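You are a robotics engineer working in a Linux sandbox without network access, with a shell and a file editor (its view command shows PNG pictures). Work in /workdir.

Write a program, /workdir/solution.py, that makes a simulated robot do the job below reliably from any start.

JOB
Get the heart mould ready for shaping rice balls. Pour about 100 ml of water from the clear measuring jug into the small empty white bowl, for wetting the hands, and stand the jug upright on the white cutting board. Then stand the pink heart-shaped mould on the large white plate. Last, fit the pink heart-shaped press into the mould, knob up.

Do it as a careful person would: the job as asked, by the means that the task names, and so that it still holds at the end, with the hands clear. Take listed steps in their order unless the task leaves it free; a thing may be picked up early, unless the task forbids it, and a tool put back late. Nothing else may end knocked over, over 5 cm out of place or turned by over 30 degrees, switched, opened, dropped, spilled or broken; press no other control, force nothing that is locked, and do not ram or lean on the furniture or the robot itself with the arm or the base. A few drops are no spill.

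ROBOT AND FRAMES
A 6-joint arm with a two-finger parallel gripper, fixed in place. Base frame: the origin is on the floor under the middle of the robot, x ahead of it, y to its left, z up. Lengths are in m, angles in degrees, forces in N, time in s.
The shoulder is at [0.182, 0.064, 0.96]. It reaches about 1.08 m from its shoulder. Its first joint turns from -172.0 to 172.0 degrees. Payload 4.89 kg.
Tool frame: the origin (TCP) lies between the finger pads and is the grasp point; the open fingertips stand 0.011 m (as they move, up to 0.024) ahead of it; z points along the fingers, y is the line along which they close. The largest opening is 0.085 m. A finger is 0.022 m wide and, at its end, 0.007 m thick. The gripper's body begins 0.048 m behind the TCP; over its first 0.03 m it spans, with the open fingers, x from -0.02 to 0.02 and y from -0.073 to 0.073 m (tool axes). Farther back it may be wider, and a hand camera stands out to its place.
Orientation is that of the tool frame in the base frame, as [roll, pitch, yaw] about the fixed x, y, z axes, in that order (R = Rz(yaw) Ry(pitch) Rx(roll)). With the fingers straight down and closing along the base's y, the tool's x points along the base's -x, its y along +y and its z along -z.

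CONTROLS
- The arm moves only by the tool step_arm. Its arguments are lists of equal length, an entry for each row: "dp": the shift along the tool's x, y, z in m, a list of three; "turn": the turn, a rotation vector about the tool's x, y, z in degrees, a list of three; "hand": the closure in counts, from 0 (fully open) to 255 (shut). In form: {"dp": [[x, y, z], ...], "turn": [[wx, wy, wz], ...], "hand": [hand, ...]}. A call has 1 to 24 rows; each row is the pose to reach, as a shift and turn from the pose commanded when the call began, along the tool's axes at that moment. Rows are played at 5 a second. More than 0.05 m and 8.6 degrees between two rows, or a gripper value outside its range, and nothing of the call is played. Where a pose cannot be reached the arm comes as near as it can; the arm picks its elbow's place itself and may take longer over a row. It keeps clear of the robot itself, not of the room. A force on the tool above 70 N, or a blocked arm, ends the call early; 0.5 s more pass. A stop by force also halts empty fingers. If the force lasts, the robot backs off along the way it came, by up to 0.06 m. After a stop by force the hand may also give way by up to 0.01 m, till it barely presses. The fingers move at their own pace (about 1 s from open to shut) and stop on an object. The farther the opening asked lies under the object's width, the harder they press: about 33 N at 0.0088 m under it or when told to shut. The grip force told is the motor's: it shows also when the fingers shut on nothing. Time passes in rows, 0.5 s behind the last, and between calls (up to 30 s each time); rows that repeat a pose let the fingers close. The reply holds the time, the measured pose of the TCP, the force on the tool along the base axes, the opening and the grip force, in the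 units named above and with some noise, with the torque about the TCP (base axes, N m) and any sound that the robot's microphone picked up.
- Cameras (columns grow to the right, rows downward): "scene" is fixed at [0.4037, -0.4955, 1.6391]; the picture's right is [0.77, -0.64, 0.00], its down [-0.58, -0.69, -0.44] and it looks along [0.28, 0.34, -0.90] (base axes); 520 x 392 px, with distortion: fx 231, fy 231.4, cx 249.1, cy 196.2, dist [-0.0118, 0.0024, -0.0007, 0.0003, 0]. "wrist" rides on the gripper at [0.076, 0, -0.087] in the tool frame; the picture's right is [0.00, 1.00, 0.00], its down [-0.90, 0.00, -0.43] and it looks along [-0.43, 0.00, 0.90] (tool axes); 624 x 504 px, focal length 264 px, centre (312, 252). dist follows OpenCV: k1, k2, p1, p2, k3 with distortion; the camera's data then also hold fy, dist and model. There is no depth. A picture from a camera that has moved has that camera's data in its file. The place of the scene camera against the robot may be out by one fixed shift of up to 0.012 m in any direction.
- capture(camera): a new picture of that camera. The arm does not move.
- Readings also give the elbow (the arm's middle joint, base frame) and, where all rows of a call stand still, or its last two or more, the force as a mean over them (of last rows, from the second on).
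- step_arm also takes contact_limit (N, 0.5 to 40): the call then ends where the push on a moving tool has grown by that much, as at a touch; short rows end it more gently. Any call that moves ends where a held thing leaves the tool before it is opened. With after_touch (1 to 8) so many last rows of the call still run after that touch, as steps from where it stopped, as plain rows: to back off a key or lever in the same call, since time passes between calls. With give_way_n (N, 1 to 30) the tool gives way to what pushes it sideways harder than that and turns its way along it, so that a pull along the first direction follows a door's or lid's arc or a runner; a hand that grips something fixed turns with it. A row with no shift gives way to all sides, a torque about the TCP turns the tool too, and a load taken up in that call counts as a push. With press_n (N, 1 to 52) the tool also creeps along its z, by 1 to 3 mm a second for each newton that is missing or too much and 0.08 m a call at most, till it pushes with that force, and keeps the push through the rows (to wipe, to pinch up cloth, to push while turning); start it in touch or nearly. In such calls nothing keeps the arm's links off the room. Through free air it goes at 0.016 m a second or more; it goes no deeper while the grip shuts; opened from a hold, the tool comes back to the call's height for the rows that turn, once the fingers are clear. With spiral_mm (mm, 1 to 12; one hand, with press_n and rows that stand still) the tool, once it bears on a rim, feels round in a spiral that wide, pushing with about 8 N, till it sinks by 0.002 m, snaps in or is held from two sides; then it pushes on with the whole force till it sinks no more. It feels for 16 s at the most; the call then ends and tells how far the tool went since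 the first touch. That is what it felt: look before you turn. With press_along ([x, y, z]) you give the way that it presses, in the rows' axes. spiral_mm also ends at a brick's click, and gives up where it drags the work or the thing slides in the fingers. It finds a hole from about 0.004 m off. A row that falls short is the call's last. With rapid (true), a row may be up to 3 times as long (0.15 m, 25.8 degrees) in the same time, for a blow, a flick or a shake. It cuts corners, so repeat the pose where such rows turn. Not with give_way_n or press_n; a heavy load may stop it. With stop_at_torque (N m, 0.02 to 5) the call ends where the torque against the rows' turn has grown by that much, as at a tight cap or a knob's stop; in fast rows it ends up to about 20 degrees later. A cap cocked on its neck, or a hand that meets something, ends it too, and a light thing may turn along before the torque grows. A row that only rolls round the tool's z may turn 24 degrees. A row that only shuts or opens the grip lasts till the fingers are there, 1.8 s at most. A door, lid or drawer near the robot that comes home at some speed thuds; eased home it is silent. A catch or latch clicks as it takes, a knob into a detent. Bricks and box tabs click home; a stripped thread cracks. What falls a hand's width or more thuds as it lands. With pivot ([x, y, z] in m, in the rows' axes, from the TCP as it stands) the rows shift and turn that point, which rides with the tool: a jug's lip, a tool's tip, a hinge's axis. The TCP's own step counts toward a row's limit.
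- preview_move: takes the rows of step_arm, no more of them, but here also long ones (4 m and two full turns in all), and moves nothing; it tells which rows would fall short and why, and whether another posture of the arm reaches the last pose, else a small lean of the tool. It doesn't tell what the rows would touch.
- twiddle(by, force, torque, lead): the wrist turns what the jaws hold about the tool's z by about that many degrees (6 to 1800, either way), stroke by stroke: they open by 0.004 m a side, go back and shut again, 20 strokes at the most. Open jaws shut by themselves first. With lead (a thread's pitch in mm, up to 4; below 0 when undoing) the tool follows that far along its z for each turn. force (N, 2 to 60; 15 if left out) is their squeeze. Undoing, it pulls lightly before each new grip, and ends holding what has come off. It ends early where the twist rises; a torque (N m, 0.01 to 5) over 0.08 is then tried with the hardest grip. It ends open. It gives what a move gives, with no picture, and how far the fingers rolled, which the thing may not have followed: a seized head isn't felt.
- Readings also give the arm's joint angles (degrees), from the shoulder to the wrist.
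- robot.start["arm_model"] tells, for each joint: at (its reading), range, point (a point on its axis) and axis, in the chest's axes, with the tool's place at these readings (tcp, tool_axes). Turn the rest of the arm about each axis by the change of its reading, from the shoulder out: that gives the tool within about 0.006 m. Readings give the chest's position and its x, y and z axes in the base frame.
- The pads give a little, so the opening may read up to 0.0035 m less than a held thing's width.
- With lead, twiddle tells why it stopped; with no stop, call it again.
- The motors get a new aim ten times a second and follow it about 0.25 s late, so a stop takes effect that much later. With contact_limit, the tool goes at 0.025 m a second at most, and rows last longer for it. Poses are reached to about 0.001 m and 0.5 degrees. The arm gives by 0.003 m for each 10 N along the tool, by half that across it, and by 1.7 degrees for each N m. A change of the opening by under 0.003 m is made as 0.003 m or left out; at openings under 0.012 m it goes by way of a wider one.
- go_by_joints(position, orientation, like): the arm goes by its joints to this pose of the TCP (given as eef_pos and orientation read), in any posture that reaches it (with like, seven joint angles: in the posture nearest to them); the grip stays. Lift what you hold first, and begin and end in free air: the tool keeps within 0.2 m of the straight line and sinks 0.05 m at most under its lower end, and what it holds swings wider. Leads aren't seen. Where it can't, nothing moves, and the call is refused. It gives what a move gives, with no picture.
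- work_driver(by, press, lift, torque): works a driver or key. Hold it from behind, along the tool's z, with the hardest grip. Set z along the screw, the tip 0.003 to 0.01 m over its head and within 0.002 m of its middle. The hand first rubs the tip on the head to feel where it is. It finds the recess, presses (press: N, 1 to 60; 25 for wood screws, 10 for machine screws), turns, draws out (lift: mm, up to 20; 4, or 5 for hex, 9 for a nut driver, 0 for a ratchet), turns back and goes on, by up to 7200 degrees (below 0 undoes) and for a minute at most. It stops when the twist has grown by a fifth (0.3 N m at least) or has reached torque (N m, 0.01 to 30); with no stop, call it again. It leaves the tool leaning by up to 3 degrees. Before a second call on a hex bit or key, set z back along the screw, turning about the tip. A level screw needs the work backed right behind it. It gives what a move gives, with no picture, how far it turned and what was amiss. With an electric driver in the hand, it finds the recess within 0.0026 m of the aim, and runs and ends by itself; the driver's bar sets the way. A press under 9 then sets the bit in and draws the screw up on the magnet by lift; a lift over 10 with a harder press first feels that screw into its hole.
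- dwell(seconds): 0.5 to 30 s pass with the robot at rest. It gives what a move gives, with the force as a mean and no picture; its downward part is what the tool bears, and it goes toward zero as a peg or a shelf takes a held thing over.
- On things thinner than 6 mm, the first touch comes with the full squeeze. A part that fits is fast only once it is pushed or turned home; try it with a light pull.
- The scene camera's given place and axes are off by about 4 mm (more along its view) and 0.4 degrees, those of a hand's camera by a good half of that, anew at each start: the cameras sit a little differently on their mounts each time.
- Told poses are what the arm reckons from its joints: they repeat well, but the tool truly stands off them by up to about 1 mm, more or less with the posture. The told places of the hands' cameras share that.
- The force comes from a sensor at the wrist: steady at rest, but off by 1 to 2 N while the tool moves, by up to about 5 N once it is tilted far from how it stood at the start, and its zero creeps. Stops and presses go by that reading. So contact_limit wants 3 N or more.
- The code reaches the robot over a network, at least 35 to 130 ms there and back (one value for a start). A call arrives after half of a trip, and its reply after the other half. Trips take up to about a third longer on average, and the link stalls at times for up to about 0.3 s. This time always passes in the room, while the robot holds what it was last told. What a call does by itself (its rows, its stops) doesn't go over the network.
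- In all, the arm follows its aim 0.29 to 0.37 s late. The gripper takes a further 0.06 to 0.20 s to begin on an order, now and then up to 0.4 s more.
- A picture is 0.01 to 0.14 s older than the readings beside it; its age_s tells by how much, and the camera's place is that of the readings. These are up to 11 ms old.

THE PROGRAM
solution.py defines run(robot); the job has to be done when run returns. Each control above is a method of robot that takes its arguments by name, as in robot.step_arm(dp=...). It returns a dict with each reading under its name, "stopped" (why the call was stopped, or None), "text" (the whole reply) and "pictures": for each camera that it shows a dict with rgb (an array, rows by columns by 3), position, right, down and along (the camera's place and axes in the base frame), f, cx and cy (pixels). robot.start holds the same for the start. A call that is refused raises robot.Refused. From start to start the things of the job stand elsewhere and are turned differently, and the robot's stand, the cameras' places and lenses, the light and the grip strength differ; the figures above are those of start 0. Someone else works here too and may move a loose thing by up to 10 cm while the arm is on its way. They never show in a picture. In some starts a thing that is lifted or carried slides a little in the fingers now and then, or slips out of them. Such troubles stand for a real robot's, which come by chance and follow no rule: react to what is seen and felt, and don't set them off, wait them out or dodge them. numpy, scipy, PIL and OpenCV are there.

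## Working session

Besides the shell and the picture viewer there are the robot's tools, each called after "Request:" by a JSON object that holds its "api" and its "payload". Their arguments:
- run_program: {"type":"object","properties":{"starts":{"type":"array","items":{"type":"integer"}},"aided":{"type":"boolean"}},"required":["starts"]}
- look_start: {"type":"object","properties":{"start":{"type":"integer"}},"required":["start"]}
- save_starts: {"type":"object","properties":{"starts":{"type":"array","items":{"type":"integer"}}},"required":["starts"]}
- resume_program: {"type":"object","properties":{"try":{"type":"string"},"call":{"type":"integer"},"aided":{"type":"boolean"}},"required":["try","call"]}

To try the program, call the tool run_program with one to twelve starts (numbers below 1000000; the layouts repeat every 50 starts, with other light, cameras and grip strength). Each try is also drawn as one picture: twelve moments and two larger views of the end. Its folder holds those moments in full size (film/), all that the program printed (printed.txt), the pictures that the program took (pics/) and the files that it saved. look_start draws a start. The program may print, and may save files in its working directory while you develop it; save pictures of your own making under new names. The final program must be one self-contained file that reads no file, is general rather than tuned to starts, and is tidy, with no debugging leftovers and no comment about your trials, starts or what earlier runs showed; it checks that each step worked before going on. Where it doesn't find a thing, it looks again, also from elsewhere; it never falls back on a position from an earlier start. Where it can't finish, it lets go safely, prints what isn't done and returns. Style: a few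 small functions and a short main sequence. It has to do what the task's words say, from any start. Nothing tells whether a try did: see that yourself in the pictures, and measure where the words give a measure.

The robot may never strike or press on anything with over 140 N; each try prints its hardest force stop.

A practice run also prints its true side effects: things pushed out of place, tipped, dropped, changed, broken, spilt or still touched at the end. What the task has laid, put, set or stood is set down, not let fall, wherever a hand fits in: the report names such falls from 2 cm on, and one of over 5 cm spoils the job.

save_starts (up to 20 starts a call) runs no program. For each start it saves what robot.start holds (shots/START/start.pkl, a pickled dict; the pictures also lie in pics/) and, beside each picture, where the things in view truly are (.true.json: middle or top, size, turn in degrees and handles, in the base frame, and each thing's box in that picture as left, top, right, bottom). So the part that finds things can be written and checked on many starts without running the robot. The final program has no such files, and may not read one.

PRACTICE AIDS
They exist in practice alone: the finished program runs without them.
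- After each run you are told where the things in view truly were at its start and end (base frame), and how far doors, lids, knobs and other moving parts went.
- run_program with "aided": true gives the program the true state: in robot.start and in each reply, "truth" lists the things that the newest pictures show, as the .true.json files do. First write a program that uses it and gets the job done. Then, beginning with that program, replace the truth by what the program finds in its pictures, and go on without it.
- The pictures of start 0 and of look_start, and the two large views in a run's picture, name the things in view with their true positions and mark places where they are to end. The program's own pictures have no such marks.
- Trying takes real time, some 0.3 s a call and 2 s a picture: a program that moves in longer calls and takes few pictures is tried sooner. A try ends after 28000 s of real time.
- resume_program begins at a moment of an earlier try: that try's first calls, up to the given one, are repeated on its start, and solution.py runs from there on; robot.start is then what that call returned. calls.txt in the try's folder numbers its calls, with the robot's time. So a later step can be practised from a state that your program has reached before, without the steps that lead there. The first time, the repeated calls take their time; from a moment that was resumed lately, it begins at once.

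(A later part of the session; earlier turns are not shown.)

Request:
{"api": "run_program", "payload": {"starts": [30,31,32,33,34,35,36,37,38,39]}}

```text
start 30: the program ran to its end; ended at 172 s after 97 calls; force stops 0; side effects: none; picture: runs/035_start30/film.png
truly, at the start (base frame, m): measuring jug middle [0.498, -0.355, 0.972], turned 175.0 degrees; small rice bowl middle [0.495, -0.086, 0.93], turned 122.0 degrees; board top [0.815, 0.03, 0.911], turned -89.0 degrees; heart rice mould middle [0.6, 0.222, 0.918], turned 147.0 degrees; serving plate top [0.719, -0.34, 0.906], turned 91.0 degrees; heart rice press middle [0.47, 0.281, 0.928], turned -120.0 degrees; heart mould top [0.6, 0.221, 0.9], turned 147.0 degrees
truly, at the end (base frame, m): measuring jug middle [0.823, 0.018, 0.983], turned -60.0 degrees; small rice bowl middle [0.495, -0.086, 0.93], turned 122.0 degrees; heart rice mould middle [0.72, -0.341, 0.924], turned 106.0 degrees; serving plate top [0.719, -0.34, 0.906], turned 91.0 degrees; heart rice press middle [0.721, -0.34, 0.934], turned 107.0 degrees; heart mould top [0.719, -0.341, 0.906], turned 106.0 degrees; serving plate middle [0.719, -0.34, 0.91], turned 91.0 degrees; lunch box catch middle [0.973, -0.371, 0.944], turned to 0.0 degrees (shut 0.0, open 100.0); dip dish middle [0.93, -0.245, 0.913], turned -90.0 degrees; lunch box lid middle [1.047, -0.365, 0.967], turned to -0.0 degrees (shut 0.0, open 105.0); lunch box middle [1.05, -0.365, 0.921], turned -86.0 degrees; nori strip middle [1.048, -0.185, 0.905], its own corners [[1.0, -0.169, 0.904], [1.0, -0.202, 0.904], [1.095, -0.202, 0.904], [1.095, -0.169, 0.904]], 100% lying open; right unit drawer middle [0.627, -0.25, 0.78], slid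 to 0.0 (shut 0.0, open 0.475); nori strip middle [1.05, -0.135, 0.905], its own corners [[1.004, -0.115, 0.904], [1.001, -0.147, 0.904], [1.096, -0.156, 0.904], [1.099, -0.123, 0.904]], 100% lying open; nori tray middle [1.05, -0.135, 0.906], turned -93.0 degrees; nori strip middle [1.052, -0.085, 0.905], its own corners [[1.005, -0.068, 0.904], [1.004, -0.101, 0.904], [1.099, -0.103, 0.904], [1.1, -0.07, 0.904]], 100% lying open
truly, parts that move: right unit drawer slides from 0 (shut) to 475 (open) mm: 0 at the start, 0 to 0 on the way, 0 at the end; lunch box catch turns from 0 (shut) to 100 (open) degrees: 0 at the start, 0 to 0 on the way, 0 at the end; lunch box lid turns from 0 (shut) to 105 (open) degrees: -0 at the start, -0 to -0 on the way, -0 at the end
Done, with about 104 ml in the bowl.

start 31: the program ran to its end; ended at 174 s after 101 calls; force stops 0; side effects: none; picture: runs/035_start31/film.png
truly, at the start (base frame, m): measuring jug middle [0.487, -0.272, 0.972], turned -95.0 degrees; small rice bowl middle [0.48, 0.001, 0.93], turned -161.0 degrees; board top [0.815, 0.08, 0.911], turned -88.0 degrees; heart rice mould middle [0.59, 0.276, 0.918], turned -172.0 degrees; serving plate top [0.734, -0.246, 0.906], turned 79.0 degrees; heart rice press middle [0.62, 0.402, 0.928], turned 154.0 degrees; heart mould top [0.59, 0.275, 0.9], turned -172.0 degrees
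truly, at the end (base frame, m): measuring jug middle [0.821, 0.064, 0.983], turned -60.0 degrees; small rice bowl middle [0.48, 0.001, 0.93], turned -161.0 degrees; heart rice mould middle [0.733, -0.243, 0.924], turned 112.0 degrees; serving plate top [0.734, -0.246, 0.906], turned 79.0 degrees; heart rice press middle [0.733, -0.245, 0.934], turned 112.0 degrees; heart mould top [0.733, -0.244, 0.906], turned 112.0 degrees; serving plate middle [0.734, -0.246, 0.91], turned 79.0 degrees; lunch box catch middle [0.973, -0.32, 0.944], turned to 0.0 degrees (shut 0.0, open 100.0); dip dish middle [0.93, -0.195, 0.913], turned -90.0 degrees; lunch box lid middle [1.047, -0.315, 0.967], turned to -0.0 degrees (shut 0.0, open 105.0); lunch box middle [1.05, -0.315, 0.921], turned -86.0 degrees; nori strip middle [1.048, -0.135, 0.905], its own corners [[1.0, -0.119, 0.904], [1.0, -0.151, 0.904], [1.095, -0.151, 0.904], [1.095, -0.119, 0.904]], 100% lying open; nori strip middle [1.05, -0.085, 0.905], its own corners [[1.004, -0.064, 0.904], [1.001, -0.097, 0.904], [1.096, -0.106, 0.904], [1.099, -0.073, 0.904]], 100% lying open; nori tray middle [1.05, -0.085, 0.906], turned -93.0 degrees; right unit drawer middle [0.627, -0.2, 0.78], slid to 0.0 (shut 0.0, open 0.475); nori strip middle [1.052, -0.035, 0.905], its own corners [[1.005, -0.018, 0.904], [1.004, -0.051, 0.904], [1.099, -0.052, 0.904], [1.1, -0.019, 0.904]], 100% lying open
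truly, parts that move: right unit drawer slides from 0 (shut) to 475 (open) mm: 0 at the start, 0 to 0 on the way, 0 at the end; right middle cupboard door turns from 0 (shut) to 108 (open) degrees: 0 at the start, 0 to 0 on the way, 0 at the end; lunch box catch turns from 0 (shut) to 100 (open) degrees: 0 at the start, 0 to 0 on the way, 0 at the end; lunch box lid turns from 0 (shut) to 105 (open) degrees: -0 at the start, -0 to -0 on the way, -0 at the end
Done, with about 102 ml in the bowl.

start 32: the program ran to its end; ended at 200 s after 116 calls; force stops 0; side effects: none; picture: runs/035_start32/film.png
truly, at the start (base frame, m): measuring jug middle [0.465, -0.373, 0.972], turned 23.0 degrees; small rice bowl middle [0.442, 0.107, 0.93], turned 78.0 degrees; board top [0.759, 0.055, 0.911], turned -87.0 degrees; heart rice mould middle [0.561, 0.315, 0.918], turned 103.0 degrees; serving plate top [0.703, -0.273, 0.906], turned -13.0 degrees; heart rice press middle [0.437, 0.349, 0.928], turned 150.0 degrees; heart mould top [0.56, 0.315, 0.9], turned 103.0 degrees; serving plate middle [0.703, -0.273, 0.91], turned -13.0 degrees
truly, at the end (base frame, m): measuring jug middle [0.767, 0.041, 0.983], turned -60.0 degrees; small rice bowl middle [0.442, 0.107, 0.93], turned 78.0 degrees; heart rice mould middle [0.703, -0.273, 0.924], turned 110.0 degrees; serving plate top [0.703, -0.273, 0.906], turned -13.0 degrees; heart rice press middle [0.703, -0.272, 0.934], turned 110.0 degrees; heart mould top [0.702, -0.273, 0.906], turned 110.0 degrees; serving plate middle [0.703, -0.273, 0.91], turned -13.0 degrees; lunch box catch middle [0.923, -0.321, 0.944], turned to 0.0 degrees (shut 0.0, open 100.0); dip dish middle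 [0.88, -0.195, 0.913], turned -90.0 degrees; lunch box lid middle [0.997, -0.315, 0.967], turned to -0.0 degrees (shut 0.0, open 105.0); lunch box middle [1.0, -0.315, 0.921], turned -86.0 degrees; nori strip middle [0.998, -0.135, 0.905], its own corners [[0.95, -0.119, 0.904], [0.95, -0.152, 0.904], [1.045, -0.152, 0.904], [1.045, -0.119, 0.904]], 100% lying open; nori strip middle [1.0, -0.085, 0.905], its own corners [[0.954, -0.065, 0.904], [0.951, -0.097, 0.904], [1.046, -0.106, 0.904], [1.049, -0.073, 0.904]], 100% lying open; nori tray middle [1.0, -0.085, 0.906], turned -93.0 degrees; nori strip middle [1.002, -0.035, 0.905], its own corners [[0.955, -0.018, 0.904], [0.954, -0.051, 0.904], [1.049, -0.053, 0.904], [1.05, -0.02, 0.904]], 100% lying open; white board middle [0.759, 0.055, 0.905], turned -87.0 degrees
truly, parts that move: lunch box catch turns from 0 (shut) to 100 (open) degrees: 0 at the start, 0 to 0 on the way, 0 at the end; right unit drawer slides from 0 (shut) to 475 (open) mm: 0 at the start, 0 to 0 on the way, 0 at the end; lunch box lid turns from 0 (shut) to 105 (open) degrees: -0 at the start, -0 to -0 on the way, -0 at the end
stand_mould: it has moved, or something is in the way
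Done, with about 98 ml in the bowl.

start 33: the program ran to its end; ended at 242 s after 129 calls; force stops 0; side effects: none; picture: runs/035_start33/film.png
truly, at the start (base frame, m): measuring jug middle [0.541, -0.266, 0.972], turned 69.0 degrees; small rice bowl middle [0.503, -0.032, 0.93], turned 79.0 degrees; board top [0.815, 0.08, 0.911], turned -89.0 degrees; heart rice mould middle [0.612, 0.301, 0.918], turned 96.0 degrees; serving plate top [0.76, -0.31, 0.906], turned -78.0 degrees; heart rice press middle [0.583, 0.427, 0.928], turned -76.0 degrees; heart mould top [0.611, 0.301, 0.9], turned 96.0 degrees
truly, at the end (base frame, m): measuring jug middle [0.825, 0.065, 0.983], turned -61.0 degrees; small rice bowl middle [0.503, -0.032, 0.93], turned 79.0 degrees; board top [0.815, 0.08, 0.911], turned -89.0 degrees; heart rice mould middle [0.759, -0.309, 0.924], turned 23.0 degrees; serving plate top [0.76, -0.31, 0.906], turned -78.0 degrees; heart rice press middle [0.758, -0.309, 0.934], turned 23.0 degrees; heart mould top [0.759, -0.308, 0.906], turned 23.0 degrees; serving plate middle [0.76, -0.31, 0.91], turned -78.0 degrees; lunch box catch middle [0.973, -0.321, 0.944], turned to 0.0 degrees (shut 0.0, open 100.0); lunch box lid middle [1.047, -0.315, 0.967], turned to -0.0 degrees (shut 0.0, open 105.0); dip dish middle [0.93, -0.195, 0.913], turned -90.0 degrees; lunch box middle [1.05, -0.315, 0.921], turned -86.0 degrees; right unit drawer middle [0.627, -0.2, 0.78], slid to 0.0 (shut 0.0, open 0.475)
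truly, parts that move: right unit drawer slides from 0 (shut) to 475 (open) mm: 0 at the start, 0 to 0 on the way, 0 at the end; lunch box catch turns from 0 (shut) to 100 (open) degrees: 0 at the start, 0 to 0 on the way, 0 at the end; lunch box lid turns from 0 (shut) to 105 (open) degrees: -0 at the start, -0 to -0 on the way, -0 at the end; kitchen scale tare button slides from 0 (shut) to 2 (open) mm: -0 at the start, -0 to -0 on the way, -0 at the end
fit_press: it has moved, or something is in the way
fit_press: what was held slipped
Done, with about 106 ml in the bowl.

start 34: the program ran to its end; ended at 205 s after 111 calls; force stops 0; side effects: none; picture: runs/035_start34/film.png
truly, at the start (base frame, m): measuring jug middle [0.489, -0.257, 0.972], turned 74.0 degrees; small rice bowl middle [0.385, -0.08, 0.93], turned -176.0 degrees; board top [0.765, 0.03, 0.911], turned -89.0 degrees; heart rice mould middle [0.387, 0.052, 0.918], turned -123.0 degrees; serving plate top [0.787, -0.394, 0.906], turned -1.0 degrees; heart rice press middle [0.508, 0.409, 0.928], turned -79.0 degrees; heart mould top [0.388, 0.052, 0.9], turned -123.0 degrees
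truly, at the end (base frame, m): measuring jug middle [0.773, 0.025, 0.983], turned -61.0 degrees; small rice bowl middle [0.385, -0.08, 0.93], turned -176.0 degrees; board top [0.765, 0.03, 0.911], turned -89.0 degrees; heart rice mould middle [0.786, -0.39, 0.924], turned -161.0 degrees; serving plate top [0.787, -0.394, 0.906], turned -1.0 degrees; heart rice press middle [0.786, -0.391, 0.934], turned -161.0 degrees; heart mould top [0.787, -0.391, 0.906], turned -161.0 degrees; serving plate middle [0.787, -0.394, 0.91], turned -1.0 degrees; lunch box catch middle [0.923, -0.371, 0.944], turned to 0.0 degrees (shut 0.0, open 100.0); lunch box lid middle [0.997, -0.365, 0.967], turned to -0.0 degrees (shut 0.0, open 105.0); dip dish middle [0.88, -0.245, 0.913], turned -90.0 degrees; lunch box middle [1.0, -0.365, 0.921], turned -86.0 degrees; nori strip middle [0.998, -0.185, 0.905], its own corners [[0.95, -0.169, 0.904], [0.95, -0.202, 0.904], [1.045, -0.202, 0.904], [1.045, -0.169, 0.904]], 100% lying open
truly, parts that move: right unit drawer slides from 0 (shut) to 475 (open) mm: 0 at the start, 0 to 0 on the way, 0 at the end; lunch box catch turns from 0 (shut) to 100 (open) degrees: 0 at the start, 0 to 0 on the way, 0 at the end; right middle cupboard door turns from 0 (shut) to 108 (open) degrees: 0 at the start, 0 to 0 on the way, 0 at the end; lunch box lid turns from 0 (shut) to 105 (open) degrees: -0 at the start, -0 to -0 on the way, -0 at the end
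stand_mould: what was held slipped
Done, with about 97 ml in the bowl.

start 35: the program ran to its end; ended at 257 s after 144 calls; force stops 0; side effects: none; picture: runs/035_start35/film.png
truly, at the start (base frame, m): measuring jug middle [0.473, -0.374, 0.972], turned 95.0 degrees; small rice bowl middle [0.508, -0.209, 0.93], turned 92.0 degrees; board top [0.789, 0.005, 0.911], turned -88.0 degrees; heart rice mould middle [0.481, 0.135, 0.918], turned -70.0 degrees; serving plate top [0.728, -0.355, 0.906], turned 9.0 degrees; heart rice press middle [0.572, 0.268, 0.928], turned 19.0 degrees; heart mould top [0.482, 0.135, 0.9], turned -70.0 degrees
truly, at the end (base frame, m): small rice bowl middle [0.508, -0.209, 0.93], turned 92.0 degrees; heart rice mould middle [0.727, -0.357, 0.924], turned -75.0 degrees; serving plate top [0.728, -0.355, 0.906], turned 9.0 degrees; heart rice press middle [0.727, -0.356, 0.934], turned -75.0 degrees; heart mould top [0.728, -0.357, 0.906], turned -75.0 degrees; serving plate middle [0.728, -0.355, 0.91], turned 9.0 degrees; lunch box catch middle [0.973, -0.371, 0.944], turned to 0.0 degrees (shut 0.0, open 100.0); dip dish middle [0.93, -0.245, 0.913], turned -90.0 degrees; lunch box lid middle [1.047, -0.365, 0.967], turned to -0.0 degrees (shut 0.0, open 105.0); lunch box middle [1.05, -0.365, 0.921], turned -86.0 degrees; right unit drawer middle [0.627, -0.25, 0.78], slid to 0.0 (shut 0.0, open 0.475); nori strip middle [1.048, -0.185, 0.905], its own corners [[1.0, -0.169, 0.904], [1.0, -0.202, 0.904], [1.095, -0.202, 0.904], [1.095, -0.169, 0.904]], 100% lying open
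truly, parts that move: right unit drawer slides from 0 (shut) to 475 (open) mm: 0 at the start, 0 to 0 on the way, 0 at the end; right middle cupboard door turns from 0 (shut) to 108 (open) degrees: 0 at the start, 0 to 0 on the way, 0 at the end; lunch box catch turns from 0 (shut) to 100 (open) degrees: 0 at the start, 0 to 0 on the way, 0 at the end; lunch box lid turns from 0 (shut) to 105 (open) degrees: -0 at the start, -0 to -0 on the way, -0 at the end
fit_press: it has moved, or something is in the way
fit_press: what was held slipped
Done, with about 109 ml in the bowl.

start 36: the program ran to its end; ended at 194 s after 103 calls; force stops 0; side effects: none; picture: runs/035_start36/film.png
truly, at the start (base frame, m): measuring jug middle [0.535, -0.242, 0.972], turned -31.0 degrees; small rice bowl middle [0.564, -0.019, 0.93], turned 60.0 degrees; board top [0.815, 0.08, 0.911], turned -88.0 degrees; heart rice mould middle [0.465, 0.129, 0.918], turned 122.0 degrees; serving plate top [0.759, -0.236, 0.906], turned -95.0 degrees; heart rice press middle [0.539, 0.502, 0.928], turned -22.0 degrees; heart mould top [0.464, 0.129, 0.9], turned 122.0 degrees; serving plate middle [0.759, -0.236, 0.91], turned -95.0 degrees
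truly, at the end (base frame, m): measuring jug middle [0.824, 0.069, 0.983], turned -60.0 degrees; small rice bowl middle [0.564, -0.019, 0.93], turned 60.0 degrees; board top [0.815, 0.08, 0.911], turned -89.0 degrees; heart rice mould middle [0.758, -0.233, 0.924], turned 114.0 degrees; heart rice press middle [0.759, -0.232, 0.934], turned 115.0 degrees; heart mould top [0.757, -0.233, 0.906], turned 114.0 degrees; serving plate middle [0.759, -0.236, 0.91], turned -95.0 degrees; lunch box catch middle [0.973, -0.32, 0.944], turned to 0.0 degrees (shut 0.0, open 100.0); dip dish middle [0.93, -0.195, 0.913], turned -90.0 degrees; lunch box lid middle [1.047, -0.315, 0.967], turned to -0.0 degrees (shut 0.0, open 105.0); lunch box middle [1.05, -0.315, 0.921], turned -86.0 degrees; nori strip middle [1.048, -0.135, 0.905], its own corners [[1.0, -0.119, 0.904], [1.0, -0.151, 0.904], [1.095, -0.151, 0.904], [1.095, -0.119, 0.904]], 100% lying open; nori strip middle [1.05, -0.085, 0.905], its own corners [[1.004, -0.064, 0.904], [1.001, -0.097, 0.904], [1.096, -0.106, 0.904], [1.099, -0.073, 0.904]], 100% lying open; nori tray middle [1.05, -0.085, 0.906], turned -93.0 degrees; nori strip middle [1.052, -0.035, 0.905], its own corners [[1.005, -0.018, 0.904], [1.004, -0.051, 0.904], [1.099, -0.052, 0.904], [1.1, -0.019, 0.904]], 100% lying open; right unit drawer middle [0.627, -0.2, 0.78], slid to 0.0 (shut 0.0, open 0.475)
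truly, parts that move: right unit drawer slides from 0 (shut) to 475 (open) mm: 0 at the start, 0 to 0 on the way, 0 at the end; lunch box catch turns from 0 (shut) to 100 (open) degrees: 0 at the start, 0 to 0 on the way, 0 at the end; right middle cupboard door turns from 0 (shut) to 108 (open) degrees: 0 at the start, 0 to 0 on the way, 0 at the end; lunch box lid turns from 0 (shut) to 105 (open) degrees: -0 at the start, -0 to -0 on the way, -0 at the end; kitchen scale tare button slides from 0 (shut) to 2 (open) mm: -0 at the start, -0 to -0 on the way, -0 at the end
Done, with about 101 ml in the bowl.

start 37: the program ran to its end; ended at 187 s after 104 calls; force stops 0; side effects: none; picture: runs/035_start37/film.png
truly, at the start (base frame, m): measuring jug middle [0.408, -0.253, 0.972], turned -83.0 degrees; small rice bowl middle [0.419, -0.021, 0.93], turned 66.0 degrees; board top [0.716, 0.084, 0.911], turned -88.0 degrees; heart rice mould middle [0.523, 0.304, 0.918], turned -100.0 degrees; serving plate top [0.682, -0.362, 0.906], turned 77.0 degrees; heart rice press middle [0.386, 0.376, 0.928], turned -9.0 degrees; heart mould top [0.524, 0.304, 0.9], turned -100.0 degrees; serving plate middle [0.682, -0.362, 0.91], turned 77.0 degrees; right unit drawer middle [0.577, -0.2, 0.78], slid to 0.0 (shut 0.0, open 0.475)
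truly, at the end (base frame, m): measuring jug middle [0.723, 0.071, 0.983], turned -61.0 degrees; small rice bowl middle [0.419, -0.021, 0.93], turned 66.0 degrees; board top [0.716, 0.084, 0.911], turned -88.0 degrees; heart rice mould middle [0.684, -0.357, 0.924], turned -163.0 degrees; serving plate top [0.682, -0.362, 0.906], turned 77.0 degrees; heart rice press middle [0.683, -0.358, 0.934], turned -163.0 degrees; heart mould top [0.684, -0.358, 0.906], turned -163.0 degrees; serving plate middle [0.682, -0.362, 0.91], turned 77.0 degrees; lunch box catch middle [0.923, -0.32, 0.944], turned to 0.0 degrees (shut 0.0, open 100.0); lunch box lid middle [0.997, -0.315, 0.967], turned to -0.0 degrees (shut 0.0, open 105.0); dip dish middle [0.88, -0.195, 0.913], turned -90.0 degrees; lunch box middle [1.0, -0.315, 0.921], turned -86.0 degrees; nori strip middle [0.998, -0.135, 0.905], its own corners [[0.95, -0.119, 0.904], [0.95, -0.151, 0.904], [1.045, -0.151, 0.904], [1.045, -0.119, 0.904]], 100% lying open; right unit drawer middle [0.577, -0.2, 0.78], slid to 0.0 (shut 0.0, open 0.475)
truly, parts that move: right unit drawer slides from 0 (shut) to 475 (open) mm: 0 at the start, 0 to 0 on the way, 0 at the end; lunch box catch turns from 0 (shut) to 100 (open) degrees: 0 at the start, 0 to 0 on the way, 0 at the end; lunch box lid turns from 0 (shut) to 105 (open) degrees: -0 at the start, -0 to -0 on the way, -0 at the end
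Done, with about 103 ml in the bowl.

start 38: the program ran to its end; ended at 171 s after 97 calls; force stops 0; side effects: none; picture: runs/035_start38/film.png
truly, at the start (base frame, m): measuring jug middle [0.473, -0.291, 0.972], turned -149.0 degrees; small rice bowl middle [0.511, -0.034, 0.93], turned 1.0 degrees; board top [0.776, 0.076, 0.911], turned 86.0 degrees; heart rice mould middle [0.535, 0.097, 0.918], turned -39.0 degrees; serving plate top [0.712, -0.317, 0.906], turned 174.0 degrees; heart rice press middle [0.587, 0.38, 0.928], turned -87.0 degrees; heart mould top [0.535, 0.098, 0.9], turned -39.0 degrees
truly, at the end (base frame, m): measuring jug middle [0.783, 0.062, 0.983], turned -60.0 degrees; small rice bowl middle [0.511, -0.034, 0.93], turned 1.0 degrees; board top [0.776, 0.076, 0.911], turned 86.0 degrees; heart rice mould middle [0.71, -0.319, 0.924], turned 21.0 degrees; serving plate top [0.712, -0.317, 0.906], turned 174.0 degrees; heart rice press middle [0.71, -0.32, 0.934], turned 21.0 degrees; heart mould top [0.71, -0.318, 0.906], turned 21.0 degrees; serving plate middle [0.712, -0.317, 0.91], turned 174.0 degrees; lunch box catch middle [0.973, -0.321, 0.944], turned to 0.0 degrees (shut 0.0, open 100.0); dip dish middle [0.93, -0.195, 0.913], turned -90.0 degrees; lunch box lid middle [1.047, -0.315, 0.967], turned to -0.0 degrees (shut 0.0, open 105.0); lunch box middle [1.05, -0.315, 0.921], turned -86.0 degrees; right unit drawer middle [0.627, -0.2, 0.78], slid to 0.0 (shut 0.0, open 0.475); nori strip middle [1.048, -0.135, 0.905], its own corners [[1.0, -0.119, 0.904], [1.0, -0.152, 0.904], [1.095, -0.152, 0.904], [1.095, -0.119, 0.904]], 100% lying open; nori strip middle [1.05, -0.085, 0.905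], its own corners [[1.004, -0.065, 0.904], [1.001, -0.097, 0.904], [1.096, -0.106, 0.904], [1.099, -0.073, 0.904]], 100% lying open; nori tray middle [1.05, -0.085, 0.906], turned -93.0 degrees
truly, parts that move: right unit drawer slides from 0 (shut) to 475 (open) mm: 0 at the start, 0 to 0 on the way, 0 at the end; lunch box catch turns from 0 (shut) to 100 (open) degrees: 0 at the start, 0 to 0 on the way, 0 at the end; lunch box lid turns from 0 (shut) to 105 (open) degrees: -0 at the start, -0 to -0 on the way, -0 at the end
Done, with about 104 ml in the bowl.

start 39: the program ran to its end; ended at 182 s after 97 calls; force stops 0; side effects: none; picture: runs/035_start39/film.png
truly, at the start (base frame, m): measuring jug middle [0.476, -0.239, 0.972], turned -104.0 degrees; small rice bowl middle [0.439, -0.009, 0.93], turned -14.0 degrees; board top [0.72, 0.114, 0.911], turned 88.0 degrees; heart rice mould middle [0.422, 0.159, 0.918], turned 114.0 degrees; serving plate top [0.764, -0.352, 0.906], turned 175.0 degrees; heart rice press middle [0.571, 0.427, 0.928], turned 30.0 degrees; heart mould top [0.421, 0.159, 0.9], turned 114.0 degrees
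truly, at the end (base frame, m): measuring jug middle [0.728, 0.102, 0.983], turned -60.0 degrees; small rice bowl middle [0.439, -0.009, 0.93], turned -14.0 degrees; board top [0.72, 0.114, 0.911], turned 88.0 degrees; heart rice mould middle [0.76, -0.35, 0.924], turned 106.0 degrees; serving plate top [0.764, -0.352, 0.906], turned 175.0 degrees; heart rice press middle [0.759, -0.35, 0.934], turned 106.0 degrees; heart mould top [0.759, -0.35, 0.906], turned 106.0 degrees; serving plate middle [0.764, -0.352, 0.91], turned 175.0 degrees; lunch box catch middle [0.923, -0.32, 0.944], turned to 0.0 degrees (shut 0.0, open 100.0); lunch box lid middle [0.997, -0.315, 0.967], turned to -0.0 degrees (shut 0.0, open 105.0); dip dish middle [0.88, -0.195, 0.913], turned -90.0 degrees; lunch box middle [1.0, -0.315, 0.921], turned -86.0 degrees; right unit drawer middle [0.577, -0.2, 0.78], slid to 0.0 (shut 0.0, open 0.475); nori strip middle [0.998, -0.135, 0.905], its own corners [[0.95, -0.119, 0.904], [0.95, -0.151, 0.904], [1.045, -0.151, 0.904], [1.045, -0.119, 0.904]], 100% lying open
truly, parts that move: right unit drawer slides from 0 (shut) to 475 (open) mm: 0 at the start, 0 to 0 on the way, 0 at the end; lunch box catch turns from 0 (shut) to 100 (open) degrees: 0 at the start, 0 to 0 on the way, 0 at the end; lunch box lid turns from 0 (shut) to 105 (open) degrees: -0 at the start, -0 to -0 on the way, -0 at the end
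Done, with about 99 ml in the bowl.
```

View /workdir/runs/035_start35/film.png

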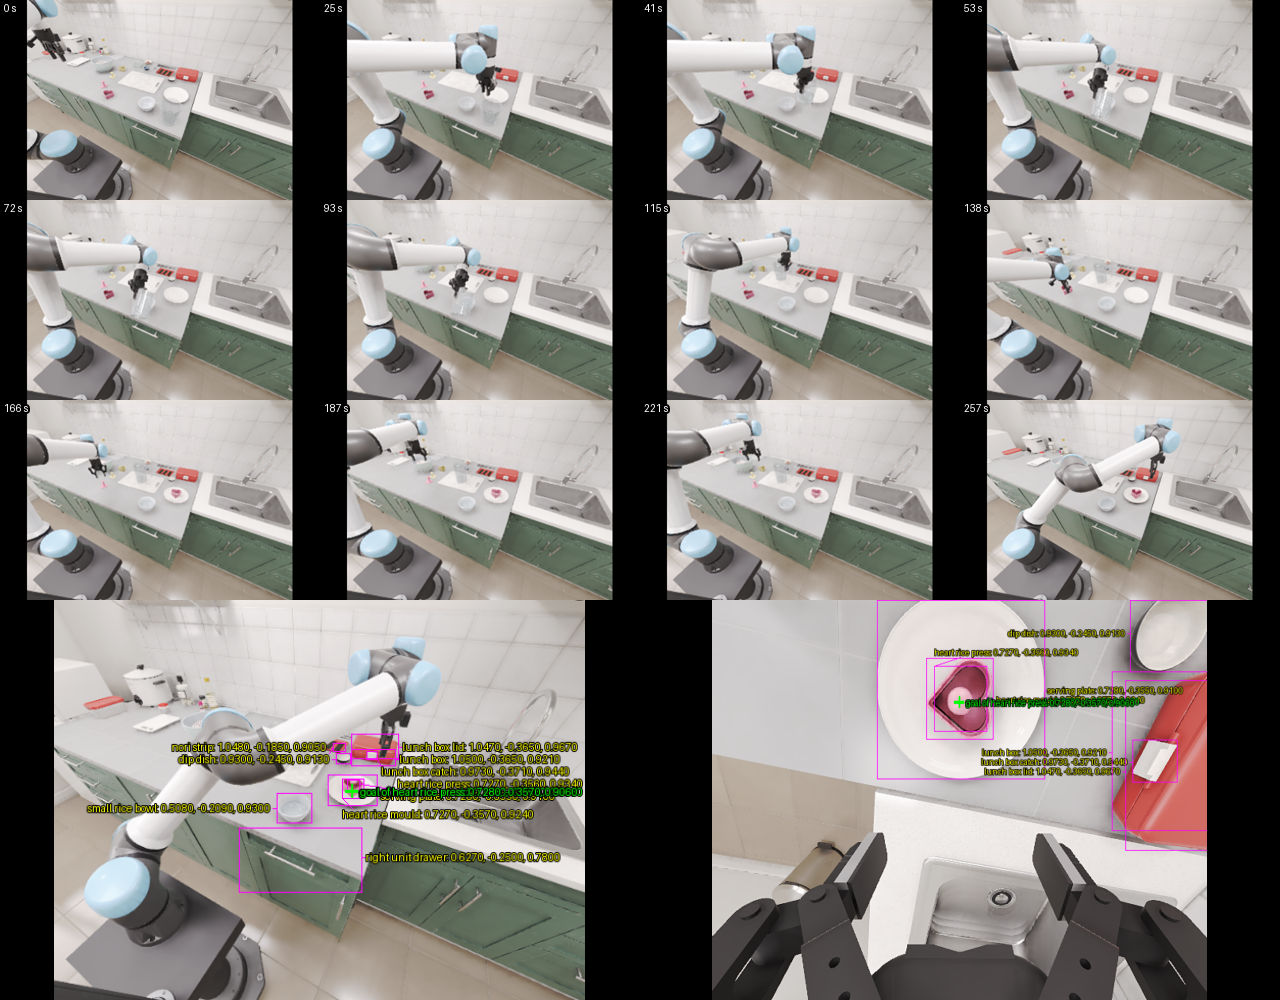

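```bash
cd /workdir && ls runs/035_start35 runs/035_start35/film; ls runs/035_start35/pics | wc -l; head -20 runs/035_start35/calls.txt | cut -c1-200
```

```text
runs/035_start35:
calls.txt
film
film.png
pics
printed.txt
solution.py

runs/035_start35/film:
00_0s.png
01_25s.png
02_41s.png
03_53s.png
04_72s.png
05_93s.png
06_115s.png
07_138s.png
08_166s.png
09_187s.png
10_221s.png
11_257s.png
100
1 2.5 s step_arm
2 2.6 s capture
3 5.0 s step_arm
4 5.1 s capture
5 7.5 s step_arm
6 7.6 s capture
7 18.5 s step_arm
8 18.6 s capture
9 25.2 s step_arm
10 26.3 s step_arm
11 26.4 s capture
12 30.3 s step_arm
13 30.4 s capture
14 32.9 s step_arm
15 35.4 s step_arm
16 40.6 s step_arm
17 41.8 s step_arm
18 41.9 s capture
19 44.3 s step_arm
20 47.2 s step_arm
```

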